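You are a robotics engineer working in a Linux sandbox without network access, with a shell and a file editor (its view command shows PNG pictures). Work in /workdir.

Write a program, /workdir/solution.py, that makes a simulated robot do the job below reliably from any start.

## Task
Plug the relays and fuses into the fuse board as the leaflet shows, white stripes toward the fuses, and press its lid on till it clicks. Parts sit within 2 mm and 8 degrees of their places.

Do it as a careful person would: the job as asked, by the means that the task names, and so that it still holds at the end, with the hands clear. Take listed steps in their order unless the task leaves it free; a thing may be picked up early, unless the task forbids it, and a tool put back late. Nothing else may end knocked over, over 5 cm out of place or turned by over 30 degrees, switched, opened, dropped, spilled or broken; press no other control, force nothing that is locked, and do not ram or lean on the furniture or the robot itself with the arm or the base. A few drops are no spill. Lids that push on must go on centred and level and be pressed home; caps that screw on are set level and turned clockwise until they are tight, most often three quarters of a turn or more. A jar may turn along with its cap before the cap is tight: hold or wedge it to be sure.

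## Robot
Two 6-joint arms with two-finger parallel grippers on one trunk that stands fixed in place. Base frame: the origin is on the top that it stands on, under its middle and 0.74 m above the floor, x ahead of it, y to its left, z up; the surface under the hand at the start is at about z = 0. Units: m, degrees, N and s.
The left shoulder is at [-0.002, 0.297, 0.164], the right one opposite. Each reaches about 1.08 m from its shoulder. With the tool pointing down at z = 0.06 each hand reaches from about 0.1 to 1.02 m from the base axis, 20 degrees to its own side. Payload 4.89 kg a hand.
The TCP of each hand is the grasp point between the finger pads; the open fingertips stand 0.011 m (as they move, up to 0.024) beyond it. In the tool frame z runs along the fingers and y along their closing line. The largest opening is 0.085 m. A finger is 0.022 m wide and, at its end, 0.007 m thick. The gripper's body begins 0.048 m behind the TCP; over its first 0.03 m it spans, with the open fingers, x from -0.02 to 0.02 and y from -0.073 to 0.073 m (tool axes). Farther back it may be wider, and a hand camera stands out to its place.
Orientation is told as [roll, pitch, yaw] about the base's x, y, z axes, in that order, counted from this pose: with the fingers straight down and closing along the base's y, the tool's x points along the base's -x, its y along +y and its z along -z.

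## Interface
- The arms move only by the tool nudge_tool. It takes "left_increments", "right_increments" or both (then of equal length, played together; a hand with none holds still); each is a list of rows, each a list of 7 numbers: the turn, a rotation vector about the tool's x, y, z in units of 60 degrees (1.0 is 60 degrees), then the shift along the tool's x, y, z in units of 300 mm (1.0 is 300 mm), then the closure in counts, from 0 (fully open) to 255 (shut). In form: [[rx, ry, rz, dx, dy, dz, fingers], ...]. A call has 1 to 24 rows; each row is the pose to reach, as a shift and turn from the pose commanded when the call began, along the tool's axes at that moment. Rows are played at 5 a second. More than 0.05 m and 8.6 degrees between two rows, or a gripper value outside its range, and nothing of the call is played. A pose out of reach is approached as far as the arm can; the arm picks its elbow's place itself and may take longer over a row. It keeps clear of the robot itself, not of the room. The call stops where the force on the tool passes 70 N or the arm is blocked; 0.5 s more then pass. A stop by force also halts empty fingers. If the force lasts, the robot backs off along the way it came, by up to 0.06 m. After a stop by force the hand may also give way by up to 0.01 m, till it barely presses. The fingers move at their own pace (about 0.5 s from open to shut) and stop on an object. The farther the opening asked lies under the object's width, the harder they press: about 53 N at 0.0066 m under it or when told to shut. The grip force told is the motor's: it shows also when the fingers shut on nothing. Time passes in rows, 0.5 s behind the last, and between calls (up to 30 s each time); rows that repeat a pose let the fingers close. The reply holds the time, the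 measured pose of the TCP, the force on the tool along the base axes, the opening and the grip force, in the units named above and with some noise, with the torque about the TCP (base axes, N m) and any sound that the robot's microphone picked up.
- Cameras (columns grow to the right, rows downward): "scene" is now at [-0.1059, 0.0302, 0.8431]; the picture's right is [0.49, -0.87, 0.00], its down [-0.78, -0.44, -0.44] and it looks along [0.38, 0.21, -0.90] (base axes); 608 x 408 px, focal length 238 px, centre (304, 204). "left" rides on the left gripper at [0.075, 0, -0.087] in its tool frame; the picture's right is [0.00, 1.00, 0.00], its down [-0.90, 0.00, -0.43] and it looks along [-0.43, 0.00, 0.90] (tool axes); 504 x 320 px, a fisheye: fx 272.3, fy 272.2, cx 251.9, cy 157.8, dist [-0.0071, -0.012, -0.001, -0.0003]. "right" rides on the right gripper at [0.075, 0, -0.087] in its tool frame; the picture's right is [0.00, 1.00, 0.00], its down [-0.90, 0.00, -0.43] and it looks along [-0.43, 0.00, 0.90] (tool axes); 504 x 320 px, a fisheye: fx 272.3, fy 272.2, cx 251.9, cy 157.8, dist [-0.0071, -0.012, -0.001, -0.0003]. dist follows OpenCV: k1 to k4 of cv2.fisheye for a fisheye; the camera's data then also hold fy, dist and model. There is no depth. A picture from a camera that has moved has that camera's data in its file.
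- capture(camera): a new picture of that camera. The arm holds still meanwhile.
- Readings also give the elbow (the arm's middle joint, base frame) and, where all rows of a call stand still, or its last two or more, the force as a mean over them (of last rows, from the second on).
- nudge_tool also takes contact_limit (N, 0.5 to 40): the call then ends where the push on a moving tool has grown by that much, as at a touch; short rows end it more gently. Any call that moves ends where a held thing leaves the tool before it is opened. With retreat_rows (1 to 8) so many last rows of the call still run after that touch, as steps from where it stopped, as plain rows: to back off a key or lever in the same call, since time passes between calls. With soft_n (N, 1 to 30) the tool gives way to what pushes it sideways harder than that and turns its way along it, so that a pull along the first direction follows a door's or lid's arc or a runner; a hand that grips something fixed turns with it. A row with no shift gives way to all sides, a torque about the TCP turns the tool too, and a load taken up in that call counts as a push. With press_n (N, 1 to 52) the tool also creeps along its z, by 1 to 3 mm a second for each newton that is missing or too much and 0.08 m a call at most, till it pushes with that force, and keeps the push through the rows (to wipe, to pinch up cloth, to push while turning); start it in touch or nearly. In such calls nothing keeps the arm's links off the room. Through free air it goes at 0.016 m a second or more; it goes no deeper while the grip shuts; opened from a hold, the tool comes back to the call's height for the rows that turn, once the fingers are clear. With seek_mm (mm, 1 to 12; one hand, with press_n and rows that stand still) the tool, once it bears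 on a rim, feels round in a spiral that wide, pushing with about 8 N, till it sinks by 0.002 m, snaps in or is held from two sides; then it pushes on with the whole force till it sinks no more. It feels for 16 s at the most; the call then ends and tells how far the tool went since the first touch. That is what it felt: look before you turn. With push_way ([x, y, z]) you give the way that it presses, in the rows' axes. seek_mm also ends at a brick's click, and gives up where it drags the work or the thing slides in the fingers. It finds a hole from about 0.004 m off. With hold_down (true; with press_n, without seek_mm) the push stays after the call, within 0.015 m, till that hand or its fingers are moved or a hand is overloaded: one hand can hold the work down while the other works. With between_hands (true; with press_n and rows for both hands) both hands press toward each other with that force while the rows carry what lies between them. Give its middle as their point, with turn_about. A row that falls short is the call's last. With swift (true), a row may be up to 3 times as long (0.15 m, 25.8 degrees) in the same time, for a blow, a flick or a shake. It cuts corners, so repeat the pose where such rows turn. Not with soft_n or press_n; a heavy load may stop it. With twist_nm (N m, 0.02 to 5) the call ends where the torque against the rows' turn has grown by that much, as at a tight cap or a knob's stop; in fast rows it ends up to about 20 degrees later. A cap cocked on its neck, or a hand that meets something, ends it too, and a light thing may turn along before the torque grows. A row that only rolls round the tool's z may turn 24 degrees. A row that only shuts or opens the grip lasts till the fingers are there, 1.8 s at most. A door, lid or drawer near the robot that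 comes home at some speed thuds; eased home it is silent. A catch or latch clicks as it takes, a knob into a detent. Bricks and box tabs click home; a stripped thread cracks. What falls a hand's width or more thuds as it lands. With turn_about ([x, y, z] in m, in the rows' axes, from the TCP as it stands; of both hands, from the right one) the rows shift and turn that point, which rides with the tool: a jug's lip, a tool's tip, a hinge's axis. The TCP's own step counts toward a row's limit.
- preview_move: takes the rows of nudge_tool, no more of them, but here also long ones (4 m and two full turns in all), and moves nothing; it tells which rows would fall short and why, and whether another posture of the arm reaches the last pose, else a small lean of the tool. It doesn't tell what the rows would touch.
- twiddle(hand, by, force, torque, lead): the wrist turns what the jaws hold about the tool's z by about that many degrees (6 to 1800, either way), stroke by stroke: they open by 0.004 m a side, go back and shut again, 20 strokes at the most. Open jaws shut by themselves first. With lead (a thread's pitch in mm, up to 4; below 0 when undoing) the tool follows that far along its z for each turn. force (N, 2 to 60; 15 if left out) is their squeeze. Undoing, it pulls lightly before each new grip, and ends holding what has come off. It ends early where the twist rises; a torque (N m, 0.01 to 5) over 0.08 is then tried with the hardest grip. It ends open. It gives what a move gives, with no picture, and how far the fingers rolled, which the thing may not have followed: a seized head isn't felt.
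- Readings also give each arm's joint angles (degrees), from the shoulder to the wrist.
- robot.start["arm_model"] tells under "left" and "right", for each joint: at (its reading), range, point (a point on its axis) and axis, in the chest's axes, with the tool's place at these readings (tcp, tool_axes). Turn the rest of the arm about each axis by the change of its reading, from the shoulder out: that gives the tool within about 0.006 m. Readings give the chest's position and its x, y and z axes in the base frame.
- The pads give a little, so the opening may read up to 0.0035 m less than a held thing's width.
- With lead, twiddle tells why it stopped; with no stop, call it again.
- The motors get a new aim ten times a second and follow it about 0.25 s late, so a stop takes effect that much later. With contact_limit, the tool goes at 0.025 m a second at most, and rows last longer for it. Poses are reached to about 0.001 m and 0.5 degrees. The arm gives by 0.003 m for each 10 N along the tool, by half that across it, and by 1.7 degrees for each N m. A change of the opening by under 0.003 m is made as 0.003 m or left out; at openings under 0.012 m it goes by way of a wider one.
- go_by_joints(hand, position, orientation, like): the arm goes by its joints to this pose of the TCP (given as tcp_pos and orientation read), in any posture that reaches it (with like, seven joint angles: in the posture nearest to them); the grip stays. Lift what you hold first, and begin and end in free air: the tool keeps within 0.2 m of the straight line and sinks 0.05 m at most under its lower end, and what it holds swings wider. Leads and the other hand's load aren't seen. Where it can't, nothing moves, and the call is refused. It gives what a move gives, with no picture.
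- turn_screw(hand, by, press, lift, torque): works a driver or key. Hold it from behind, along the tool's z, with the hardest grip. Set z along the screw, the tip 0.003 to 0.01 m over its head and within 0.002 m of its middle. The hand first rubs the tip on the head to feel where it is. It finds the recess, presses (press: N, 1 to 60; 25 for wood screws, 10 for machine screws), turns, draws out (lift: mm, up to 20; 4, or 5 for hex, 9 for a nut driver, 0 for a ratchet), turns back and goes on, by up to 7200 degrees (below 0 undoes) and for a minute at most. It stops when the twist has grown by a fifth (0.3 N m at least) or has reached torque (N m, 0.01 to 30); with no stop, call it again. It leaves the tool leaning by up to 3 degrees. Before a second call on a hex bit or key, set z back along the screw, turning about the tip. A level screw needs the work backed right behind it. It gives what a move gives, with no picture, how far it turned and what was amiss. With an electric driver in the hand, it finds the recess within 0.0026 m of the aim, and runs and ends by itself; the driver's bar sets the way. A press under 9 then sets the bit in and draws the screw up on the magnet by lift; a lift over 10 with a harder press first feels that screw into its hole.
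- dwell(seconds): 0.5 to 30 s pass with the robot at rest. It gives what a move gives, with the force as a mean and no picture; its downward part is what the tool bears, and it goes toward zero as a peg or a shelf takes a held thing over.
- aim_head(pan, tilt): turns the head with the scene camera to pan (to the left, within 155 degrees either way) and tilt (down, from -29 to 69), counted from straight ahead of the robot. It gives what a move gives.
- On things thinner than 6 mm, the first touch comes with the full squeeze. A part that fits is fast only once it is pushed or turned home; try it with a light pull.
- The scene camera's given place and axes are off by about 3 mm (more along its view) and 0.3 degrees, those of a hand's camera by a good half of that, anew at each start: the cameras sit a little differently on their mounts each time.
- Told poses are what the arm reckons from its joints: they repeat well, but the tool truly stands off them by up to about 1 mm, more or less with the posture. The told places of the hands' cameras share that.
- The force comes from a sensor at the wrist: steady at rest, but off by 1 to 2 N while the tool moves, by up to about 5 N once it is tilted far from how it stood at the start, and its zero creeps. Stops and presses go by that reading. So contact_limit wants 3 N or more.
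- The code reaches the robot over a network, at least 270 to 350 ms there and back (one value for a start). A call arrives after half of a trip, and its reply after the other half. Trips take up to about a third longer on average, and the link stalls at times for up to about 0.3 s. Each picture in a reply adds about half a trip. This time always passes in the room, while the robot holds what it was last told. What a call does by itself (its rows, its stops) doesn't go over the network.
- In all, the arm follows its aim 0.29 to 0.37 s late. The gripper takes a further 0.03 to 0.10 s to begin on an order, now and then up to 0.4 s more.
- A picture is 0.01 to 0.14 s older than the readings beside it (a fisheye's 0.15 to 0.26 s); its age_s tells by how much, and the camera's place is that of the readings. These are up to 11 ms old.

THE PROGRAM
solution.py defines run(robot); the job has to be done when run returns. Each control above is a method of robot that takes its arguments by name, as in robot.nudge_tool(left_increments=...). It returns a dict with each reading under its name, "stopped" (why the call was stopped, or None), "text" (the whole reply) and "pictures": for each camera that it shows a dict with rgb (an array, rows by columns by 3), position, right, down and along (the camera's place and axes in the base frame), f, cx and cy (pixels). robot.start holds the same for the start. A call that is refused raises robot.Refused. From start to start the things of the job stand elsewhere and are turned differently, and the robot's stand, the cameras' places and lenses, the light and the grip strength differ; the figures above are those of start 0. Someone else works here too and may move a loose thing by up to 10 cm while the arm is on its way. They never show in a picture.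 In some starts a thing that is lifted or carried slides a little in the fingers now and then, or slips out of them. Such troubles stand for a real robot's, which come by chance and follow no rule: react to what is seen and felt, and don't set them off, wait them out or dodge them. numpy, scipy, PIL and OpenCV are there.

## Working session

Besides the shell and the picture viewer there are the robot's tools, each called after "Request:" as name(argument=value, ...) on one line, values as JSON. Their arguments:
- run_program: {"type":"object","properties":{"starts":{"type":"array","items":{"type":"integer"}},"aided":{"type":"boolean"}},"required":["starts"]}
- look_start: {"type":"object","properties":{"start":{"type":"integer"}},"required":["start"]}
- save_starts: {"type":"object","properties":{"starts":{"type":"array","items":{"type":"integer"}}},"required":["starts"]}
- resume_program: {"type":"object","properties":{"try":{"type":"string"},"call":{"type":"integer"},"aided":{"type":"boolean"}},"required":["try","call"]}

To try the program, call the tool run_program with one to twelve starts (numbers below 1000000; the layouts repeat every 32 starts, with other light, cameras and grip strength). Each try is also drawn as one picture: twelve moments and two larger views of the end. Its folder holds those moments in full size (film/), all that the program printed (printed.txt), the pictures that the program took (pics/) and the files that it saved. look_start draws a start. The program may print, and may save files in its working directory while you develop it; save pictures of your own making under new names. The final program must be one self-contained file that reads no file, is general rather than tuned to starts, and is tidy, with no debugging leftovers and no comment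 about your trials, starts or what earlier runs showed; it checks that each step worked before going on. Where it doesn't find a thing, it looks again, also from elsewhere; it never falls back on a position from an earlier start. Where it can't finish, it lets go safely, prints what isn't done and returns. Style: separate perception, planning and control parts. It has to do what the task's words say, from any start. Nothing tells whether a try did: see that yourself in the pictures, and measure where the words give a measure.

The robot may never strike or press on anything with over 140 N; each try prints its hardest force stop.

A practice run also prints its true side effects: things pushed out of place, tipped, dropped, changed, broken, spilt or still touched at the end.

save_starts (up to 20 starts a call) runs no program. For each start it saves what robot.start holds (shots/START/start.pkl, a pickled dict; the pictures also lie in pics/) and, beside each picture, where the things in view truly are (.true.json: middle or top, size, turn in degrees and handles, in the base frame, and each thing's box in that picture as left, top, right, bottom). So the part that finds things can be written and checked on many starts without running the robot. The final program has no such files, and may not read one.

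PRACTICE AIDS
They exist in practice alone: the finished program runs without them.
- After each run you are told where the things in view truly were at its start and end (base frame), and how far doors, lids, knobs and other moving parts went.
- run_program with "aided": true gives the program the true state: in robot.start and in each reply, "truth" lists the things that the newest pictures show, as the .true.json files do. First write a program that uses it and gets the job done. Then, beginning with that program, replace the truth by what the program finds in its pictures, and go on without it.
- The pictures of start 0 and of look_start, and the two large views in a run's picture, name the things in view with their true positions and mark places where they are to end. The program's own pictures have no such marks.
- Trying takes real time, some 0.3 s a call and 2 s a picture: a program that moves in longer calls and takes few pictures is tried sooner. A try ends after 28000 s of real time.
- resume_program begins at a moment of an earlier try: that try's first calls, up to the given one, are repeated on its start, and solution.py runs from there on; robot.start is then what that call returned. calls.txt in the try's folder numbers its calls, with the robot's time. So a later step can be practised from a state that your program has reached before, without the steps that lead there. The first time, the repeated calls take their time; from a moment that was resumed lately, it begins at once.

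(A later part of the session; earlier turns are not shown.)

```bash
cd /workdir; cat src/00_head.py src/01_trace.py src/10_geometry.py src/20_kit.py
```

```text
"""Plugs the relays and fuses into the fuse board and presses its lid on.

The head's camera finds the board, the lid and the two blocks of parts; the hand cameras measure them
closely. Each part is gripped, carried over its socket, felt in and pushed till it clicks, and is then
looked at in its place. After any trouble the hand is freed and the bench is looked over anew.
"""

import copy
import itertools
import math
from dataclasses import dataclass, replace
from typing import NamedTuple

import cv2
import numpy as np
from scipy import ndimage
from scipy.optimize import linear_sum_assignment
from scipy.spatial.transform import Rotation


class Trouble(Exception):
    """A step did not come out as it should."""


class OutOfReach(Trouble):
    """The working arm can't get to where a step needs it."""



def trace(*what):
    pass



def yaw_of(pose):
    return np.degrees(np.arctan2(pose[1, 0] - pose[0, 1], pose[0, 0] + pose[1, 1]))


def tilt_of(pose):
    return np.degrees(np.arccos(np.clip(pose[2, 2], -1, 1)))
# ----------------------------------------------------------------------------
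# Geometry: a pose is a 4 x 4 matrix, lengths are in metres, angles in degrees
# ----------------------------------------------------------------------------

MM = 0.001
UP = np.array([0.0, 0.0, 1.0])
FINGERS_DOWN = np.diag([-1.0, 1.0, -1.0])


def pose_of(place=(0, 0, 0), axes=None):
    pose = np.eye(4)
    pose[:3, 3] = place
    if axes is not None:
        pose[:3, :3] = axes
    return pose


def shifted(x=0.0, y=0.0, z=0.0):
    return pose_of((x, y, z))


def turned(x=0.0, y=0.0, z=0.0):
    """The pose turned by this rotation vector."""
    return pose_of(axes=cv2.Rodrigues(np.radians([x, y, z]))[0])


def stepped(step):
    """The pose for six numbers: a shift and a rotation vector."""
    pose = turned(*step[3:6])
    pose[:3, 3] = step[:3]
    return pose


def inverse(pose):
    return pose_of(-pose[:3, :3].T @ pose[:3, 3], pose[:3, :3].T)


def carry(pose, points):
    return np.asarray(points) @ pose[:3, :3].T + pose[:3, 3]


def step_between(a, b):
    """The shift and rotation vector from pose a to pose b, in a's axes."""
    change = inverse(a) @ b
    return np.r_[change[:3, 3], Rotation.from_matrix(change[:3, :3]).as_rotvec(degrees=True)]


def gap_between(a, b):
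    """The distance and the angle between two poses."""
    step = step_between(a, b)
    return np.linalg.norm(step[:3]), np.linalg.norm(step[3:])


def level_pose(x, y, z, yaw):
    return shifted(x, y, z) @ turned(z=yaw)


def unit(vectors):
    return vectors / np.maximum(np.linalg.norm(vectors, axis=-1, keepdims=True), 1e-12)


def nearest_axis(way):
    """The axis, forward or backward, that is nearest to this direction."""
    return np.sign(way) * (np.arange(3) == np.abs(way).argmax())


def corners_of(low, high):
    return np.array(list(itertools.product(*zip(low, high))), float)


def grid_of(low, high, pitch):
    """Points that fill the box from low to high."""
    axes = [np.linspace(a, b, math.ceil((b - a) / pitch - 1e-6) + 1) for a, b in zip(low, high)]
    return np.stack(np.meshgrid(*axes), -1).reshape(-1, len(axes))


class Box(NamedTuple):
    pose: np.ndarray
    low: np.ndarray
    high: np.ndarray

    def at(self, pose):
        return self._replace(pose=pose @ self.pose)

    def grown(self, margin):
        return Box(self.pose, np.subtract(self.low, margin), np.add(self.high, margin))

    def points(self, pitch):
        return carry(self.pose, grid_of(self.low, self.high, pitch))

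    def distance(self, points):
        """How far the points lie outside; below zero inside."""
        local = carry(inverse(self.pose), points)
        beyond = np.maximum(self.low - local, local - self.high)
        return np.linalg.norm(np.maximum(beyond, 0), axis=-1) + np.minimum(beyond.max(-1), 0)

    def hides(self, eye, points):
        """Which of the lines from the eye to the points pass through the box."""
        start = carry(inverse(self.pose), eye)
        way = carry(inverse(self.pose), points) - start
        way = np.where(np.abs(way) < 1e-9, 1e-9, way)
        a, b = (self.low - start) / way, (self.high - start) / way
        enter, leave = np.minimum(a, b).max(-1), np.maximum(a, b).min(-1)
        return (enter < leave) & (enter < 1) & (leave > 0)


# ----------------------------------------------------------------------------
# The kit: sizes, colours and the leaflet's plan
# ----------------------------------------------------------------------------

@dataclass(frozen=True)
class Shape:
    """A part's body, with its origin in the middle of the underside. Fingers close along its x."""
    length: float
    width: float
    height: float
    pins: float
    rounding: float
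    keyed: bool = False

    @property
    def low(self):
        return np.array([-self.length / 2, -self.width / 2, 0])

    @property
    def high(self):
        return np.array([self.length / 2, self.width / 2, self.height])

    @property
    def middle(self):
        return self.height / 2 * UP

    def box(self, pose):
        return Box(pose, self.low, self.high)

    def span(self, way):
        """Its size along this direction."""
        return np.abs(way) @ (self.high - self.low)


RELAY = Shape(28 * MM, 28 * MM, 26 * MM, 11 * MM, 2 * MM, keyed=True)
LARGE_FUSE = Shape(29.2 * MM, 8.9 * MM, 21.6 * MM, 12.7 * MM, 0.8 * MM)
SMALL_FUSE = Shape(19.1 * MM, 5.1 * MM, 12 * MM, 6.5 * MM, 0.5 * MM)
LID = Shape(114.6 * MM, 191 * MM, 44 * MM, 0.0, 4 * MM)
HANDLE = Shape(10 * MM, 60 * MM, 20 * MM, 0.0, 2 * MM)
BOARD = Shape(108 * MM, 184 * MM, 40 * MM, 0.0, 2 * MM)
BOARD_FLANGE = 24 * MM
STRIPE = (-9.5 * MM, 0.0, 5.4 * MM, 23.5 * MM)  # on a relay's top: x, y, length, width
BLADES = {RELAY: np.array([(8, 0, 0, 6.3), (0, 8.4, 6.3, 0), (0, -8.4, 6.3, 0), (-8.3, 0, 6.3, 0)]) * MM,
          LARGE_FUSE: np.array([(8.25, 0, 8, 0), (-8.25, 0, 8, 0)]) * MM,
          SMALL_FUSE: np.array([(4.6, 0, 5.2, 0), (-4.6, 0, 5.2, 0)]) * MM}


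@dataclass(frozen=True)
class Socket:
    """A place on the board, counted from the middle of its top, and the part that belongs there."""
    name: str
    shape: Shape
    colour: str
    x: float
    y: float
    z: float = 0.0

    @property
    def place(self):
        return shifted(self.x, self.y, self.z)

    @property
    def depth(self):
        """How far the part goes in."""
        return self.shape.pins - self.z


RELAY_SOCKETS = [Socket(f"{name} relay", RELAY, colour, 26.8 * MM, y * MM) for name, colour, y in (
    ("START", "black", 66), ("FAN", "grey", 22), ("PUMP", "green", -22), ("HORN", "black", -66))]
FUSE_SOCKETS = [Socket(f"{name} fuse", shape, colour, -23.3 * MM, y * MM) for name, shape, colour, y in (
    ("large 40 A", LARGE_FUSE, "orange", -20), ("large 30 A", LARGE_FUSE, "green", 3),
    ("large 50 A", LARGE_FUSE, "red", 26), ("large 20 A", LARGE_FUSE, "yellow", 49),
    ("large 60 A", LARGE_FUSE, "blue", 72), ("small 15 A", SMALL_FUSE, "blue", -79),
    ("small 10 A", SMALL_FUSE, "red", -60), ("small 20 A", SMALL_FUSE, "yellow", -41))]
LID_SOCKET = Socket("lid", LID, "lid", 0.0, 0.0, -8 * MM)


@dataclass(frozen=True)
class Block:
    """A wooden block, in whose pockets the parts for these sockets stand."""
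    shape: Shape
    pockets: tuple
    sockets: tuple


RELAY_BLOCK = Block(Shape(110 * MM, 110 * MM, 18 * MM, 0.0, 1 * MM),
                    tuple(itertools.product((-30 * MM, 30 * MM), repeat=2)), tuple(RELAY_SOCKETS))
FUSE_BLOCK = Block(Shape(110 * MM, 156 * MM, 18 * MM, 0.0, 1 * MM),
                   tuple(itertools.product((-30 * MM, 30 * MM), (-57 * MM, -19 * MM, 19 * MM, 57 * MM))),
                   tuple(FUSE_SOCKETS))
BLOCKS = (RELAY_BLOCK, FUSE_BLOCK)

LEAFLET, WALL = "leaflet", "wall"
LEAFLET_FACE = np.array([[-0.095, 0.21, 0], [-0.095, -0.21, 0], [0.055, -0.21, 0.265], [0.055, 0.21, 0.265]])


class Colour(NamedTuple):
    """Ranges of hue, saturation and value, where the bench counts as white."""
    hue: tuple = (-999, 999)
    saturation: tuple = (-1, 0.27)
    value: tuple = (0.2, 9)


COLOURS = {
    "lid": Colour(value=(0.56, 0.86)), "handle": Colour(value=(-1, 0.42)),
    "black": Colour(value=(-1, 0.38)), "grey": Colour(value=(0.36, 0.8)),
    "red": Colour((-15, 14), (0.2, 2)), "orange": Colour((16, 27), (0.6, 2), (0.45, 9)),
    "yellow": Colour((39, 62), (0.35, 2)), "green": Colour((90, 155), (0.22, 2), (0.12, 9)),
    "blue": Colour((207, 245), (0.22, 2), (0.3, 9)), "wood": Colour((22, 38), (0.33, 0.64), (0.12, 9)),
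}


@dataclass(eq=False)
class Part:
    """A relay, a fuse or the lid, and where it was last seen."""
    shape: Shape
    colour: str
    pose: np.ndarray

    def box(self):
        return self.shape.box(self.pose)

    def bounds(self):
        """A box round the body and the pins."""
        return Box(self.pose, self.shape.low - self.shape.pins * UP, self.shape.high)

    @property
    def middle(self):
        return carry(self.pose, self.shape.middle)

    @property
    def grip(self):
        """The shape that the fingers close on."""
        return HANDLE if self.shape == LID else self.shape

    @property
    def stands(self):
        return self.pose[2, 2] > 0.8

    @property
    def foot(self):
        """The height of its lowest point."""
        return carry(self.pose, corners_of(*self.bounds()[1:]))[:, 2].min()

    def suits(self, socket):
        return (self.shape, self.colour) == (socket.shape, socket.colour)


def block_of(socket):
    return next(block for block in BLOCKS if socket in block.sockets)


def number_like(socket):
    """How many sockets take the same kind of part as this one."""
    return sum((other.shape, other.colour) == (socket.shape, socket.colour) for other in block_of(socket).sockets)


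def fingertip(opening):
    """How far the fingertips stand beyond the TCP."""
    return math.sqrt(0.0575 ** 2 - (opening / 2 - 0.0055) ** 2) - 0.033


def finger_boxes(opening):
    """Boxes round the pads, their backs, the knuckles and the links, in the tool's axes."""
    half, tip = opening / 2, fingertip(opening)
    spans = [(0.011, half, half + 0.0075, tip - 0.038, tip), (0.008, half, half + 0.014, tip - 0.04, tip - 0.006),
             (0.019, half, half + 0.014, tip - 0.06, tip - 0.04), (0.012, half, half + 0.031, tip - 0.06, tip - 0.044),
             (0.018, half / 2, 0.066, -0.09, tip - 0.068)]
    return [Box(turned(z=side), np.array([-x, near, back]), np.array([x, far, front]))
            for x, near, far, back, front in spans for side in (0, 180)]
```

```bash
cd /workdir; cat src/30_fit.py src/35_scene.py
```

```text
# ----------------------------------------------------------------------------
# Perception: pictures, and fitting the edges of a model to them
# ----------------------------------------------------------------------------

WORK_AREA = Box(np.eye(4), np.array([-0.06, -0.42, 0]), np.array([0.56, 0.42, 0]))


class View:
    """One picture, with its camera's lens and pose."""

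    def __init__(self, picture, pose=None, screens=()):
        self.rgb = picture["rgb"].astype(np.float32)
        axes = Rotation.from_matrix(np.column_stack([picture["right"], picture["down"], picture["along"]]))
        self.pose = pose_of(picture["position"], axes.as_matrix()) if pose is None else pose
        self.focal = np.array([picture["f"], picture.get("fy", picture["f"])])
        self.centre = np.array([picture["cx"], picture["cy"]])
        self.bend = np.r_[picture["dist"][::-1], 1.0] if picture.get("model") == "fisheye" else None
        self.screens = list(screens)
        self.tones = self.balanced()

    def balanced(self):
        """The picture's colours as shares of the bench's, which is the palest large thing in the work area."""
        image = cv2.GaussianBlur(self.rgb, (0, 0), 0.7) + 2
        pixels = grid_of((4, 4), np.subtract(image.shape[1::-1], 5), 4)
        points = self.on_level(pixels, 0.0)
        bench = self.in_sight(points) & (WORK_AREA.distance(points) < MM)
        colours = self.sample(pixels[bench if bench.sum() > 200 else slice(None)][None], image)[0]
        darkest = colours.min(1)
        return image / np.median(colours[darkest >= np.median(darkest)], 0)

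    def lens(self, points):
        """Pixels of points that are given in the camera's axes."""
        if self.bend is None:
            return self.centre + self.focal * points[..., :2] / np.maximum(points[..., 2:], 1e-6)
        radius = np.maximum(np.linalg.norm(points[..., :2], axis=-1, keepdims=True), 1e-9)
        angle = np.arctan2(radius, points[..., 2:])
        return self.centre + self.focal * points[..., :2] * angle * np.polyval(self.bend, angle ** 2) / radius

    def pixels(self, points):
        return self.lens(carry(inverse(self.pose), points))

    def rays(self, pixels):
        flat = (np.asarray(pixels, float) - self.centre) / self.focal
        depth = np.ones_like(flat[..., :1])
        if self.bend is not None:
            bent = np.maximum(np.linalg.norm(flat, axis=-1, keepdims=True), 1e-9)
            angle = bent
            for _ in range(6):
                angle = bent / np.polyval(self.bend, angle ** 2)
            flat, depth = flat * np.sin(angle) / bent, np.cos(angle)
        return unit(np.concatenate([flat, depth], -1)) @ self.pose[:3, :3].T

    def on_level(self, pixels, height):
        """Where the rays of these pixels meet the level plane at this height."""
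        rays, eye = self.rays(pixels), self.pose[:3, 3]
        return eye + rays * (height - eye[2]) / np.minimum(rays[..., 2:], -1e-3)

    def inside(self, pixels, margin=2):
        size = np.array(self.rgb.shape[1::-1])
        return np.all((pixels >= margin) & (pixels <= size - 1 - margin), axis=-1)

    def sample(self, pixels, image=None):
        image = self.rgb if image is None else image
        maps = pixels.reshape(len(pixels), -1, 2).astype(np.float32)
        values = cv2.remap(image, maps, None, cv2.INTER_CUBIC, borderMode=cv2.BORDER_REPLICATE)
        return values.reshape(pixels.shape[:-1] + image.shape[2:])

    def in_sight(self, points):
        """Which points lie in the picture and behind none of its screens."""
        free = self.inside(self.pixels(points))
        for box in self.screens:
            free &= ~box.hides(self.pose[:3, 3], points)
        return free

    def window(self, size):
        """A square of as many pixels as this length covers on the bench below the camera."""
        return np.ones((2 * round(size * self.focal[0] / self.pose[2, 3] / 2) + 1,) * 2)

    def behind(self, boxes):
        """The same view, in which these boxes also hide what lies behind them."""
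        view = copy.copy(self)
        view.screens = self.screens + list(boxes)
        return view

    def narrowed(self, box):
        """The same view, with only those screens that hide something in this box."""
        view, points = copy.copy(self), box.points(0.006)
        view.screens = [screen for screen in self.screens if screen.hides(self.pose[:3, 3], points).any()]
        return view


@dataclass
class Edges:
    """Points along a model's edges. Brightness, where known, rises along `brighter`."""
    point: np.ndarray
    along: np.ndarray
    brighter: np.ndarray

    def __add__(self, other):
        return Edges(*(np.vstack(pair) for pair in zip(vars(self).values(), vars(other).values())))

    def where(self, keep):
        return Edges(self.point[keep], self.along[keep], self.brighter[keep])

    def at(self, pose):
        return Edges(carry(pose, self.point), self.along @ pose[:3, :3].T, self.brighter @ pose[:3, :3].T)


NO_EDGES = Edges(*np.zeros((3, 0, 3)))


def line_edges(a, b, pitch, spare, brighter=(0, 0, 0)):
    """Edge points from a to b, leaving out `spare` at both ends."""
    a, b = np.asarray(a, float), np.asarray(b, float)
    length = np.linalg.norm(b - a)
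    count = max(1, round((length - 2 * spare) / pitch))
    steps = spare + (length - 2 * spare) * (np.arange(count) + 0.5) / count
    along = np.tile((b - a) / length, (count, 1))
    return Edges(a + steps[:, None] * along, along, np.tile(np.asarray(brighter, float), (count, 1)))


def patch_edges(x, y, length, width, shade, z=0.0, pitch=1.5 * MM):
    """The outline of a level rectangle that is brighter (shade 1) or darker (-1) than its surround."""
    edges, middle = NO_EDGES, np.array([x, y, z])
    half_x, half_y = np.array([length / 2, 0, 0]), np.array([0, width / 2, 0])
    for out, side in ((half_x, half_y), (-half_x, half_y), (half_y, half_x), (-half_y, half_x)):
        edges += line_edges(middle + out - side, middle + out + side, pitch, 0.7 * MM, -shade * unit(out))
    return edges


@dataclass
class Matches:
    """Model points, and the lines in the picture on which they were found."""
    point: np.ndarray
    pixel: np.ndarray
    normal: np.ndarray
    weight: np.ndarray


def normals_of(view, edges):
    """The way across each edge in the picture, and whether it gets brighter (1) or darker (-1) that way."""
    pixel = view.pixels(edges.point)
    normal = unit(view.pixels(edges.point + MM * edges.along) - pixel)[:, ::-1] * [1, -1]
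    return normal, np.sign(np.round(((view.pixels(edges.point + MM * edges.brighter) - pixel) * normal).sum(1), 6))


def match_edges(view, edges, pose, reach):
    """Seeks each edge point across its edge, up to `reach` pixels from where the pose puts it."""
    edges = edges.where(view.in_sight(carry(pose, edges.point)))
    if not len(edges.point):
        return Matches(edges.point, np.zeros((0, 2)), np.zeros((0, 2)), np.zeros(0))
    pixel = view.pixels(carry(pose, edges.point))
    normal, sign = normals_of(view, edges.at(pose))
    tangent = normal[:, ::-1] * [1, -1]
    offsets = np.arange(-reach - 2.5, reach + 2.6, 0.5)
    across = pixel[:, None] + offsets[:, None] * normal[:, None]
    profile = sum(view.sample(across + k * tangent[:, None]) for k in (-1, 0, 1)) / 3
    slope = ndimage.gaussian_filter1d(profile, 1.2, axis=1, order=1)[:, 4:-4] * 2
    offsets = offsets[4:-4]
    strength = np.where(sign[:, None] == 0, np.sqrt((slope ** 2).mean(2)), sign[:, None] * slope[..., 1:].mean(2))
    peak = (strength[:, 1:-1] >= strength[:, :-2]) & (strength[:, 1:-1] > strength[:, 2:])
    score = peak * np.sqrt(np.maximum(strength[:, 1:-1], 0)) * np.exp(-0.7 * (offsets[1:-1] / reach) ** 2)
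    rows, best = np.arange(len(pixel)), score.argmax(1) + 1
    before, top, after = (strength[rows, best + k] for k in (-1, 0, 1))
    found = offsets[best] + 0.25 * np.clip((before - after) / np.minimum(before - 2 * top + after, -1e-6), -1, 1)
    weight = (score.max(1) > 0) * top ** 2 / (top ** 2 + 4.0 ** 2)
    return Matches(edges.point, pixel + found[:, None] * normal, normal, weight)


@dataclass
class Fit:
    step: np.ndarray
    support: float
    pose: np.ndarray = None


def fit_step(views, model, seen_as, spread, reaches):
    """Finds the step, of about this spread, that best lays a model's edges on those in the views.

    model(eye) gives the edges that show from that point of the model's frame, and seen_as(step)
    the model's pose in each view's camera. Support is the share of the edges that was found.
    """
    spread, step = np.asarray(spread, float), np.zeros(len(spread))

    def misses(step):
        return np.concatenate([((view.lens(carry(pose, m.point)) - m.pixel) * m.normal).sum(1)
                               for view, pose, m in zip(views, seen_as(step), matches)])

    for reach in reaches:
        matches = [match_edges(view, model(inverse(pose)[:3, 3]), view.pose @ pose, reach)
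                   for view, pose in zip(views, seen_as(step))]
        weight = np.concatenate([m.weight for m in matches])
        for tolerance in (reach, reach / 2, reach / 4, reach / 4):
            miss = misses(step)
            slopes = np.column_stack([(misses(step + 0.01 * row) - miss) / 0.01 for row in np.diag(spread)])
            weighted = slopes.T * weight / (1 + (miss / tolerance) ** 2) ** 2
            stiffness = weighted @ slopes + np.eye(len(step))
            step = step - spread * np.linalg.solve(stiffness, weighted @ miss + step / spread)
    found = (np.abs(misses(step)) < 0.8) & (weight > 0.2)
    return Fit(step, found.sum() / max(len(found), 1))


def fit_pose(views, model, pose, spread, reaches=(5, 3, 2, 1.5)):
    """Refines the pose of a thing that stood still while the views were taken."""
    fit = fit_step(views, model, lambda step: [inverse(view.pose) @ pose @ stepped(step) for view in views],
                   spread, reaches)
    fit.pose = pose @ stepped(fit.step)
    return fit


def level_spread(shift, turn, up=UP):
    """The spread of a step that keeps a thing level and at its height. `up` is given in the thing's axes."""
    upward = nearest_axis(up) != 0
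    return np.r_[np.where(upward, 0.01 * MM, shift), np.where(upward, turn, 0.01)]


# ----------------------------------------------------------------------------
# Perception: colours, and where the large things stand in a view of the whole bench
# ----------------------------------------------------------------------------

def evened(view):
    """The view's tones with the slow changes of the light across the bench taken out."""
    light = cv2.morphologyEx(cv2.medianBlur(view.tones.mean(2), 5), cv2.MORPH_CLOSE, view.window(0.18))
    return view.tones / cv2.GaussianBlur(np.maximum(light, 0.6) / 1.03, (0, 0), 15)[..., None]


def likeness(tones, name):
    """How well each tone has this colour, from 0 to 1."""
    hsv = cv2.cvtColor(np.maximum(tones, 1e-3).astype(np.float32), cv2.COLOR_RGB2HSV)
    hsv[..., 0] = (hsv[..., 0] + 60) % 360 - 60
    low, high = np.array(COLOURS[name], np.float32).T
    return np.clip(0.5 + np.minimum(hsv - low, high - hsv) / np.float32([6, 0.1, 0.12]), 0, 1).prod(-1)


def top_points(shape, pitch):
    """Points on a shape's top, a little inside its outline."""
    return grid_of(shape.low + [pitch / 4, pitch / 4, shape.height], shape.high - [pitch / 4, pitch / 4, 0], pitch)


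def loop_points(corners, pitch):
    return np.vstack([line_edges(a, b, pitch, 0).point for a, b in zip(corners, np.roll(corners, -1, 0))])


def ring_points(shape, gap):
    """Points around a shape, at half its height."""
    corners = corners_of(shape.low[:2] - gap, shape.high[:2] + gap)[[0, 1, 3, 2]]
    return loop_points(np.c_[corners, np.full(4, shape.height / 2)], 0.02)


class Sighting(NamedTuple):
    pose: np.ndarray = None
    score: float = 0.0


def sweep(view, probes, turn, taken=()):
    """The pose on the bench at which all the probes read high, if there is one.

    A probe is an image and the points of the thing at which it is read. Yaws up to `turn` are
    tried, and places near the poses in `taken` are left out.
    """
    def best_of(places, yaws):
        readings = [[view.sample(view.pixels(places[:, None] + carry(turned(z=yaw), points)), image).mean(1)
                     for image, points in probes] for yaw in yaws]
        scores = np.maximum(readings, 0).prod(1) ** (1 / len(probes))
        row, column = np.unravel_index(scores.argmax(), scores.shape)
        return places[column], yaws[row], scores.max()

    rows, columns = np.indices(view.rgb.shape[:2])
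    shown = view.in_sight(view.on_level(np.dstack([columns, rows]), 0.0))
    probes = [(image * shown, points) for image, points in probes]
    places = WORK_AREA.points(0.015)
    for pose in taken:
        if pose is not None:
            places = places[np.linalg.norm(places[:, :2] - pose[:2, 3], axis=1) > 0.09]
    place, yaw, _ = best_of(places, np.arange(-turn, turn + 1, 9.0))
    near = np.array([0.016, 0.016, 0])
    place, yaw, score = best_of(grid_of(place - near, place + near, 0.002), yaw + np.arange(-12, 12.1, 1.5))
    trace("sweep", score)
    return Sighting(level_pose(*place, yaw), score) if score > 0.6 else Sighting()


def find_box(view, inside, shape, turn, taken, marks=(), flange=0.0, support=0.6):
    """Sights a box on the bench whose pixels are those of the image `inside`.

    Marks are further probes, and `support` is the share of its outline that has to show.
    """
    inside = cv2.GaussianBlur(inside, (0, 0), 2)
    around = ring_points(shape, np.array([0.008 + shape.height / 6, 0.008 + flange]))
    pose, score = sweep(view, [(inside, top_points(shape, 0.024)), (1 - inside, around), *marks], turn, taken)
    if pose is None:
        return Sighting()
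    fit = fit_pose([view], outline_model(shape, 0.006), pose, level_spread(0.003, 3), (3, 2, 1.5))
    trace("box", fit.support)
    return Sighting(fit.pose, score) if fit.support >= support else Sighting()


def find_blocks(view, tones, taken):
    """The poses of the two blocks. They look alike, so each is sought first once and the better pair is kept."""
    wood = cv2.morphologyEx(np.clip((tones[..., 0] - tones[..., 2]) / 0.25, 0, 1), cv2.MORPH_CLOSE, view.window(0.035))
    pairs = []
    for first, second in itertools.permutations(BLOCKS):
        one = find_box(view, wood, first.shape, 90, taken)
        pairs.append({first: one, second: find_box(view, wood, second.shape, 90, [*taken, one.pose])})
    best = max(pairs, key=lambda pair: sum(sighting.score for sighting in pair.values()))
    return {block: sighting.pose for block, sighting in best.items()}


def find_leaflet(view, tones):
    """The leaflet's pose, or None. Its paper is a little warmer than the bench."""
    warmth = tones[..., 0] - tones[..., 2]
    paper = np.clip((warmth - 0.015) / 0.05, 0, 1) * (warmth < 0.25)
    middle = LEAFLET_FACE.mean(0)
    margin, around = (loop_points(middle + scale * (LEAFLET_FACE - middle), 0.04) for scale in (0.95, 1.05))
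    return sweep(view, [(paper, margin), (1 - paper, around)], 45).pose


def find_wall(view, tones):
    """The pose of the bench's end on the right, where a wall may stand."""
    points = grid_of((0.28, -0.7, 0), (0.5, -0.4, 0), 0.005)
    seen = view.sample(view.pixels(points)[None], tones)[0]
    pale = seen.min(1) > 0.7 * seen.max(1)
    return shifted(y=-0.4 - 0.3 * pale.mean())


def find_board(view, tones, taken):
    """The board's pose, or None. It is dark, with white labels all over its top."""
    unlabelled = cv2.morphologyEx(tones.max(2), cv2.MORPH_OPEN, view.window(0.021))
    labels = np.clip(cv2.dilate(tones.min(2) - unlabelled, view.window(0.035)) / 0.2, 0, 1)
    return find_box(view, np.clip((0.66 - unlabelled) / 0.12, 0, 1), BOARD, 45, taken,
                    marks=[(labels, top_points(BOARD, 0.03))], flange=BOARD_FLANGE, support=0).pose


def find_lid(view, tones, taken):
    dark = likeness(tones, "handle")
    handle = (dark + cv2.dilate(dark, view.window(0.014))) / 2, top_points(HANDLE, 0.01) + 0.9 * LID.height * UP
    return find_box(view, likeness(tones, "lid"), LID, 90, taken, marks=[handle]).pose


def find_things(view, bases, board, wide):
    """The poses of the large things that show; of the leaflet and the wall only in a wide view.

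    Nothing stands on the arms' bases. The board is bolted down, so its pose is given once it is known.
    """
    tones = evened(view)
    board = find_board(view, tones, bases) if board is None else board
    taken = [*bases, board]
    things = {BOARD: board, LID: find_lid(view, tones, taken), **find_blocks(view, tones, taken)}
    if wide:
        things |= {LEAFLET: find_leaflet(view, tones), WALL: find_wall(view, tones)}
    return {thing: pose for thing, pose in things.items() if pose is not None}
```

```bash
cd /workdir; cat src/40_models.py src/45_strays.py
```

```text
# ----------------------------------------------------------------------------
# Perception: edge models of the things, and measuring them with a hand camera
# ----------------------------------------------------------------------------

NO_SHIFT = np.zeros((1, 3))


def box_edges(shape, eye, pitch, dark=False):
    """The edges of a rounded box that show from the eye. A dark box is darker than what is behind it."""
    middle, core = (shape.low + shape.high) / 2, (shape.high - shape.low) / 2 - shape.rounding
    edges = NO_EDGES
    for axis in range(3):
        along = np.eye(3)[axis] * core
        for signs in itertools.product((-1, 1), repeat=2):
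            out = np.insert(signs, axis, 0)
            beyond = np.delete(out * (eye - middle) - core, axis)
            facing = beyond > shape.rounding
            if facing.any():
                normal = out * np.insert(unit(np.ones(2) if facing.all() else np.abs(beyond[::-1])), axis, 0)
                line = middle + out * core + shape.rounding * normal
                edges += line_edges(line - along, line + along, pitch, 0.7 * MM, normal * (dark and not facing.all()))
    return edges


def outline_model(shape, pitch=0.004):
    def model(eye):
        edges = box_edges(shape, eye, pitch, dark=True)
        return edges.where(edges.brighter.any(1))
    return model


def part_model(shape):
    stripe = patch_edges(*STRIPE, 1, shape.height) if shape.keyed else NO_EDGES
    return lambda eye: box_edges(shape, eye, 1.5 * MM) + stripe.where(np.full(len(stripe.point), eye[2] > 0.04))


def handle_model(eye):
    return outline_model(HANDLE, 1.5 * MM)(eye - LID.height * UP).at(shifted(z=LID.height))


def lid_model(eye):
    return handle_model(eye) + outline_model(LID, 0.005)(eye)


def model_of(part):
    return lid_model if part.shape == LID else part_model(part.shape)


def board_marks():
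    """The slots and white bars on the board's top."""
    slots_and_bar = ((8, 0, 2.3, 7.8, -1), (0, 8.4, 7.8, 2.3, -1), (0, -8.4, 7.8, 2.3, -1), (-8.3, 0, 7.8, 2.3, -1),
                     (-15.85, 0, 2.3, 23.5, 1))
    marks = [(socket.x + x * MM, socket.y + y * MM, length * MM, width * MM, shade)
             for socket in RELAY_SOCKETS for x, y, length, width, shade in slots_and_bar]
    marks += [(socket.x, socket.y, socket.shape.length - 3.2 * MM, 2.3 * MM, -1) for socket in FUSE_SOCKETS]
    return sum((patch_edges(*mark) for mark in marks), NO_EDGES)


def mean_in_sight(view, points, values):
    """For each row of points, the mean of the values at those that show; NaN where too few do."""
    seen = view.in_sight(points)
    return np.where(seen.sum(-1) >= 6, (values * seen).sum(-1) / np.maximum(seen.sum(-1), 1), np.nan)


def mean_of_views(scores):
    """The mean of the views' scores, over the views that have one."""
    return np.nansum(scores, 0) / np.maximum(np.isfinite(scores).sum(0), 1)


def sharpness(view, model, pose, shifts=NO_SHIFT):
    """For each shift of the model from this pose, how much of its edges lies on edges in the picture."""
    edges = model(carry(inverse(pose), view.pose[:3, 3])).at(pose)
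    normal, sign = normals_of(view, edges)
    points = shifts[:, None] + edges.point
    pixels = view.pixels(points)
    rise = view.sample(pixels + normal, view.tones) - view.sample(pixels - normal, view.tones)
    strength = np.where(sign == 0, np.sqrt((rise ** 2).mean(-1)), np.maximum(sign * rise.mean(-1), 0))
    return mean_in_sight(view, points, strength / (strength + 0.06))


def fit_outline(views, model, pose):
    """Fits a large level thing whose place is known to a centimetre or two."""
    rough = fit_pose(views, model, pose, level_spread(0.01, 3), (20, 12))
    return fit_pose(views, model, rough.pose, level_spread(0.01, 3), (6, 3, 2))


def handle_contrast(views, poses):
    """For each of these poses of the lid's handle, how much darker it shows there than the lid around it."""
    probes = HANDLE.box(np.eye(4)).grown(-2 * MM).points(0.02), ring_points(HANDLE, 0.009) * [1, 1, 0]
    inside, around = (probe @ poses[:, :3, :3].swapaxes(1, 2) + poses[:, None, :3, 3] for probe in probes)
    contrast = np.zeros(len(poses))
    for view in views:
        light = np.log(view.tones.max(2) + 0.05)
        dark, pale = (np.percentile(view.sample(view.pixels(points), light), share, axis=1)
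                      for points, share in ((inside, 70), (around, 30)))
        contrast += (pale - dark) * view.in_sight(inside.mean(1))
    return contrast


def fit_fallen_lid(views, guesses):
    """Fits a lid that lies tilted on something, near one of these poses on the bench.

    Its handle is sought first, and the outline is then fitted from several rolls about the handle.
    """
    random, best = np.random.default_rng(0), shifted(z=LID.height + 0.025) @ np.array(guesses)
    for spread in ([0.03, 0.03, 0.018, 10, 10, 12], [0.005, 0.01, 0.003, 5, 5, 4]):
        steps = np.array([stepped(step) for step in random.normal(0, spread, (30000 // len(best), 6))])
        poses = (best[:, None] @ steps).reshape(-1, 4, 4)
        best = poses[handle_contrast(views, poses).argsort()[-100:]]
    starts = [handle @ turned(y=roll) @ shifted(z=-LID.height)
              for handle, roll in zip(best[::-2], itertools.cycle((0, 15, -15, 30, -30)))]
    fits = [fit_pose(views, lid_model, pose, [0.01] * 3 + [6] * 3, (16, 12, 8, 5, 3, 2)) for pose in starts]
    trace("fallen", np.sort([fit.support for fit in fits])[::-3])
    return max(fits, key=lambda fit: fit.support)


def calibrate(views, board):
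    """Fits the board and the hand camera's true mounting at once, from views at several turns of the hand.

    Gives the pose of the board's top, the camera's correction, and the share of the marks found.
    """
    def fit_from(top):
        def seen_as(step):
            return [inverse(view.pose @ stepped(step[6:])) @ top @ stepped(step[:6]) for view in views]

        board_spread, camera_spread = [5 * MM, 5 * MM, 0.01 * MM, 0.2, 0.2, 2], [2 * MM] * 3 + [0.3] * 3
        fit = fit_step(views, lambda eye: marks, seen_as, board_spread + camera_spread, (9, 6, 4, 3, 2, 1.5))
        trace("calibrate", fit.step * np.tile([1e3, 1e3, 1e3, 1, 1, 1], 2), fit.support)
        return top @ stepped(fit.step[:6]), stepped(fit.step[6:]), fit.support

    marks, rough = board_marks(), fit_outline(views, outline_model(BOARD), board).pose
    guesses = [board] + [rough @ shifted(x * MM, y * MM) for x, y in ((0, 0), (4, 0), (-4, 0), (0, 4), (0, -4))]
    return max((fit_from(guess @ shifted(z=BOARD.height)) for guess in guesses), key=lambda fit: fit[2])


def presence(view, part, shifts=NO_SHIFT):
    """For each shift of the part, how well its colour fills its outline in the picture and ends there."""
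    outline = outline_model(part.shape, 3 * MM)(carry(inverse(part.pose), view.pose[:3, 3]))
    inside = part.box().grown(-1.2 * MM).points(part.shape.height / 4)
    around = carry(part.pose, outline.point + 2.5 * MM * outline.brighter)
    filled, spilled = (mean_in_sight(view, points, likeness(view.sample(view.pixels(points), view.tones), part.colour))
                       for points in (shifts[:, None] + inside, shifts[:, None] + around))
    return filled - 0.7 * spilled


def agreement(views, part, shifts=NO_SHIFT):
    """For each shift of the part, how well the views that show it agree with it, from 0 to about 1."""
    edges = mean_of_views([sharpness(view, model_of(part), part.pose, shifts) for view in views])
    if part.shape == LID:
        return edges
    return (edges + mean_of_views([presence(view, part, shifts) for view in views])) / 2


def facing_by_stripe(views, pose):
    """A standing relay's pose, turned by as many quarters as puts its white stripe where it shows."""
    x, y, length, width = STRIPE
    middle, core = np.array([x, y, RELAY.height]), np.array([length / 5, width / 2.5, 0])
    stripe = grid_of(middle - core, middle + core, MM)

    def whiteness(pose):
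        points = carry(pose, stripe)
        return sum(np.percentile(view.sample(view.pixels(points)[None]).min(-1), 15) for view in views)

    return max((pose @ turned(z=quarter) for quarter in (0, 90, 180, 270)), key=whiteness)


def read_pockets(views, block, pose):
    """For each pocket of the block at this pose, the part that stands in it, or None."""
    parts = [[Part(socket.shape, socket.colour, pose @ shifted(*pocket, block.shape.height))
              for socket in block.sockets] for pocket in block.pockets]
    scores = np.array([[np.nanmax([0] + [presence(view, part)[0] for view in views]) for part in row] for row in parts])
    found = [parts[row][column] if scores[row, column] > 0.3 else None
             for row, column in zip(*linear_sum_assignment(-scores))]
    trace("scores", scores[linear_sum_assignment(-scores)])
    for part in found:
        if part is not None and part.shape.keyed:
            showing = [view for view in views if view.in_sight(part.pose[None, :3, 3])[0]]
            part.pose = facing_by_stripe(showing, part.pose)
    return found


def measure(views, part, reach, rise=0.0):
    """The exact pose of a part that stands level, up to `reach` beside its pose and `rise` above it; or None."""
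    shifts = grid_of((-reach, -reach, 0), (reach, reach, rise), MM)
    pose = shifted(*shifts[agreement(views, part, shifts).argmax()]) @ part.pose
    fit = fit_pose(views, model_of(part), pose, level_spread(MM, 2, pose[2, :3]), (3, 2, 1.5))
    score = agreement(views, replace(part, pose=fit.pose))[0]
    trace("measure", part.colour, step_between(part.pose, fit.pose) * [1e3, 1e3, 1e3, 1, 1, 1], fit.support, score)
    return fit.pose if fit.support + score > (1.0 if part.shape.keyed else 0.85) else None


def slide_of(view, part):
    """How far a held part has slid down from where it should be."""
    slides = np.arange(-3, 15, 0.5) * MM
    scores = agreement([view], part, -slides[:, None] * UP)
    slide = slides[scores.argmax()]
    trace("slide", slide * 1e3, scores.max())
    return slide if abs(slide) > 1.6 * MM else 0.0

# ----------------------------------------------------------------------------
# Perception: a relay or fuse that has fallen
# ----------------------------------------------------------------------------

LEVELS = np.array([0.0, RELAY_BLOCK.shape.height, BOARD.height, LID.height])
RESTS = [turned(x=x) for x in (0, 25, 65, 90, 115, 155)] + [turned(y=y) for y in (25, 90, 155)]


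def spot_patches(views, shape, colour, count):
    """Points at which the views agree on a patch of this colour that is as large as a part; the likeliest first."""
    rows = np.array([WORK_AREA.points(0.005) + z * MM * UP for z in (4, 14, 23, 32, 44, 56)])
    total, shown = np.zeros((2, *rows.shape[:2]))
    for view in views:
        size, like = shape.height * view.focal[0] / view.pose[2, 3], likeness(view.tones, colour)
        patch = cv2.GaussianBlur(like, (0, 0), size / 4) - cv2.GaussianBlur(like, (0, 0), size)
        seen = view.in_sight(rows)
        total += seen * view.sample(view.pixels(rows), patch)
        shown += seen
    points, scores = rows.reshape(-1, 3), (total / (shown + 1.5)).ravel()
    for _ in range(count):
        point = points[scores.argmax()]
        if scores.max() > 0.06:
            yield point
        scores[np.linalg.norm(points[:, :2] - point[:2], axis=1) < 0.025] = 0


def views_onto(views, colour, point):
    """The views in which this colour shows at this point."""
    near = Box(shifted(*point), np.zeros(3), np.zeros(3))
    probe = near.grown(4 * MM).points(4 * MM)[None]
    return [view.narrowed(near.grown(0.03)) for view in views
            if mean_in_sight(view, probe, likeness(view.sample(view.pixels(probe), view.tones), colour))[0] > 0.15]


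def refit(views, part, spread, reaches=(3, 2, 1.5)):
    """Sights a part near its pose."""
    fit = fit_pose(views, part_model(part.shape), part.pose, spread, reaches)
    return Sighting(fit.pose, fit.support + agreement(views, replace(part, pose=fit.pose))[0])


def fit_body(views, shape, colour, point):
    """Sights a part's bare body that lies somehow around this point."""
    views, shifts = views_onto(views, colour, point), grid_of([-3 * MM] * 3, [3 * MM] * 3, 3 * MM)

    def sighting_from(rest):
        guesses = [Part(replace(shape, keyed=False), colour, level_pose(*point, yaw) @ rest @ shifted(*-shape.middle))
                   for yaw in range(0, 180, 15)]
        scores = np.array([agreement(views, guess, shifts) for guess in guesses])
        best = guesses[scores.max(1).argmax()]
        best.pose = shifted(*shifts[scores.max(0).argmax()]) @ best.pose
        return refit(views, best, [3 * MM] * 3 + [10] * 3, (8, 5, 3, 2, 1.5))

    return max(map(sighting_from, RESTS), key=lambda sighting: sighting.score) if len(views) > 1 else Sighting()


def mark_edges(shape):
    """The outlines of a part's blades and of its stripe."""
    edges = patch_edges(*STRIPE, 1, shape.height) if shape.keyed else NO_EDGES
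    for x, y, length, width in BLADES[shape]:
        rim = [(x + side * length / 2, y + side * width / 2, -down * shape.pins)
               for side, down in ((-1, 0), (-1, 1), (1, 1), (1, 0))]
        edges = sum((line_edges(a, b, MM, 0.7 * MM) for a, b in zip(rim, rim[1:])), edges)
    return edges


def facing_by_marks(views, shape, pose):
    """Of the poses in which a part's body looks as in this one, that in which its blades and stripe show.

    A fuse can't stand on its blades.
    """
    marks, views = mark_edges(shape), [view.behind([shape.box(pose).grown(-1.2 * MM)]) for view in views]
    poses = [pose @ pose_of(shape.middle - axes @ shape.middle, axes)
             for axes in Rotation.create_group("O" if shape.keyed else "D2").as_matrix()]
    return max((pose for pose in poses if shape.keyed or pose[2, 2] < 0.9),
               key=lambda pose: mean_of_views([sharpness(view, lambda eye: marks, pose) for view in views])[0])


def laid_level(part):
    """The part turned onto its lowest face, and set on the top of the bench or a thing if that is near."""
    up, middle = part.pose[2, :3], shifted(*part.shape.middle)
    turn = Rotation.align_vectors(up, nearest_axis(up))[0]
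    part = replace(part, pose=part.pose @ middle @ pose_of(axes=turn.as_matrix()) @ inverse(middle))
    drop = min(part.foot - LEVELS, key=abs)
    return replace(part, pose=shifted(z=-drop) @ part.pose) if abs(drop) < 2.5 * MM else part


def fit_stray(views, shape, colour, point):
    """The part that lies somehow around this point, or None. It lies level unless the views speak against that."""
    pose, score = fit_body(views, shape, colour, point)
    trace("stray", score)
    if score < 1.15:
        return None
    views = views_onto(views, colour, carry(pose, shape.middle))
    part = Part(shape, colour, facing_by_marks(views, shape, pose))
    free = refit(views, part, [MM] * 3 + [3] * 3)
    part = laid_level(replace(part, pose=free.pose))
    level = refit(views, part, level_spread(MM, 2, part.pose[2, :3]))
    trace("free, level", free.score, level.score)
    return Part(shape, colour, level.pose if level.score > free.score - 0.2 else free.pose)
```

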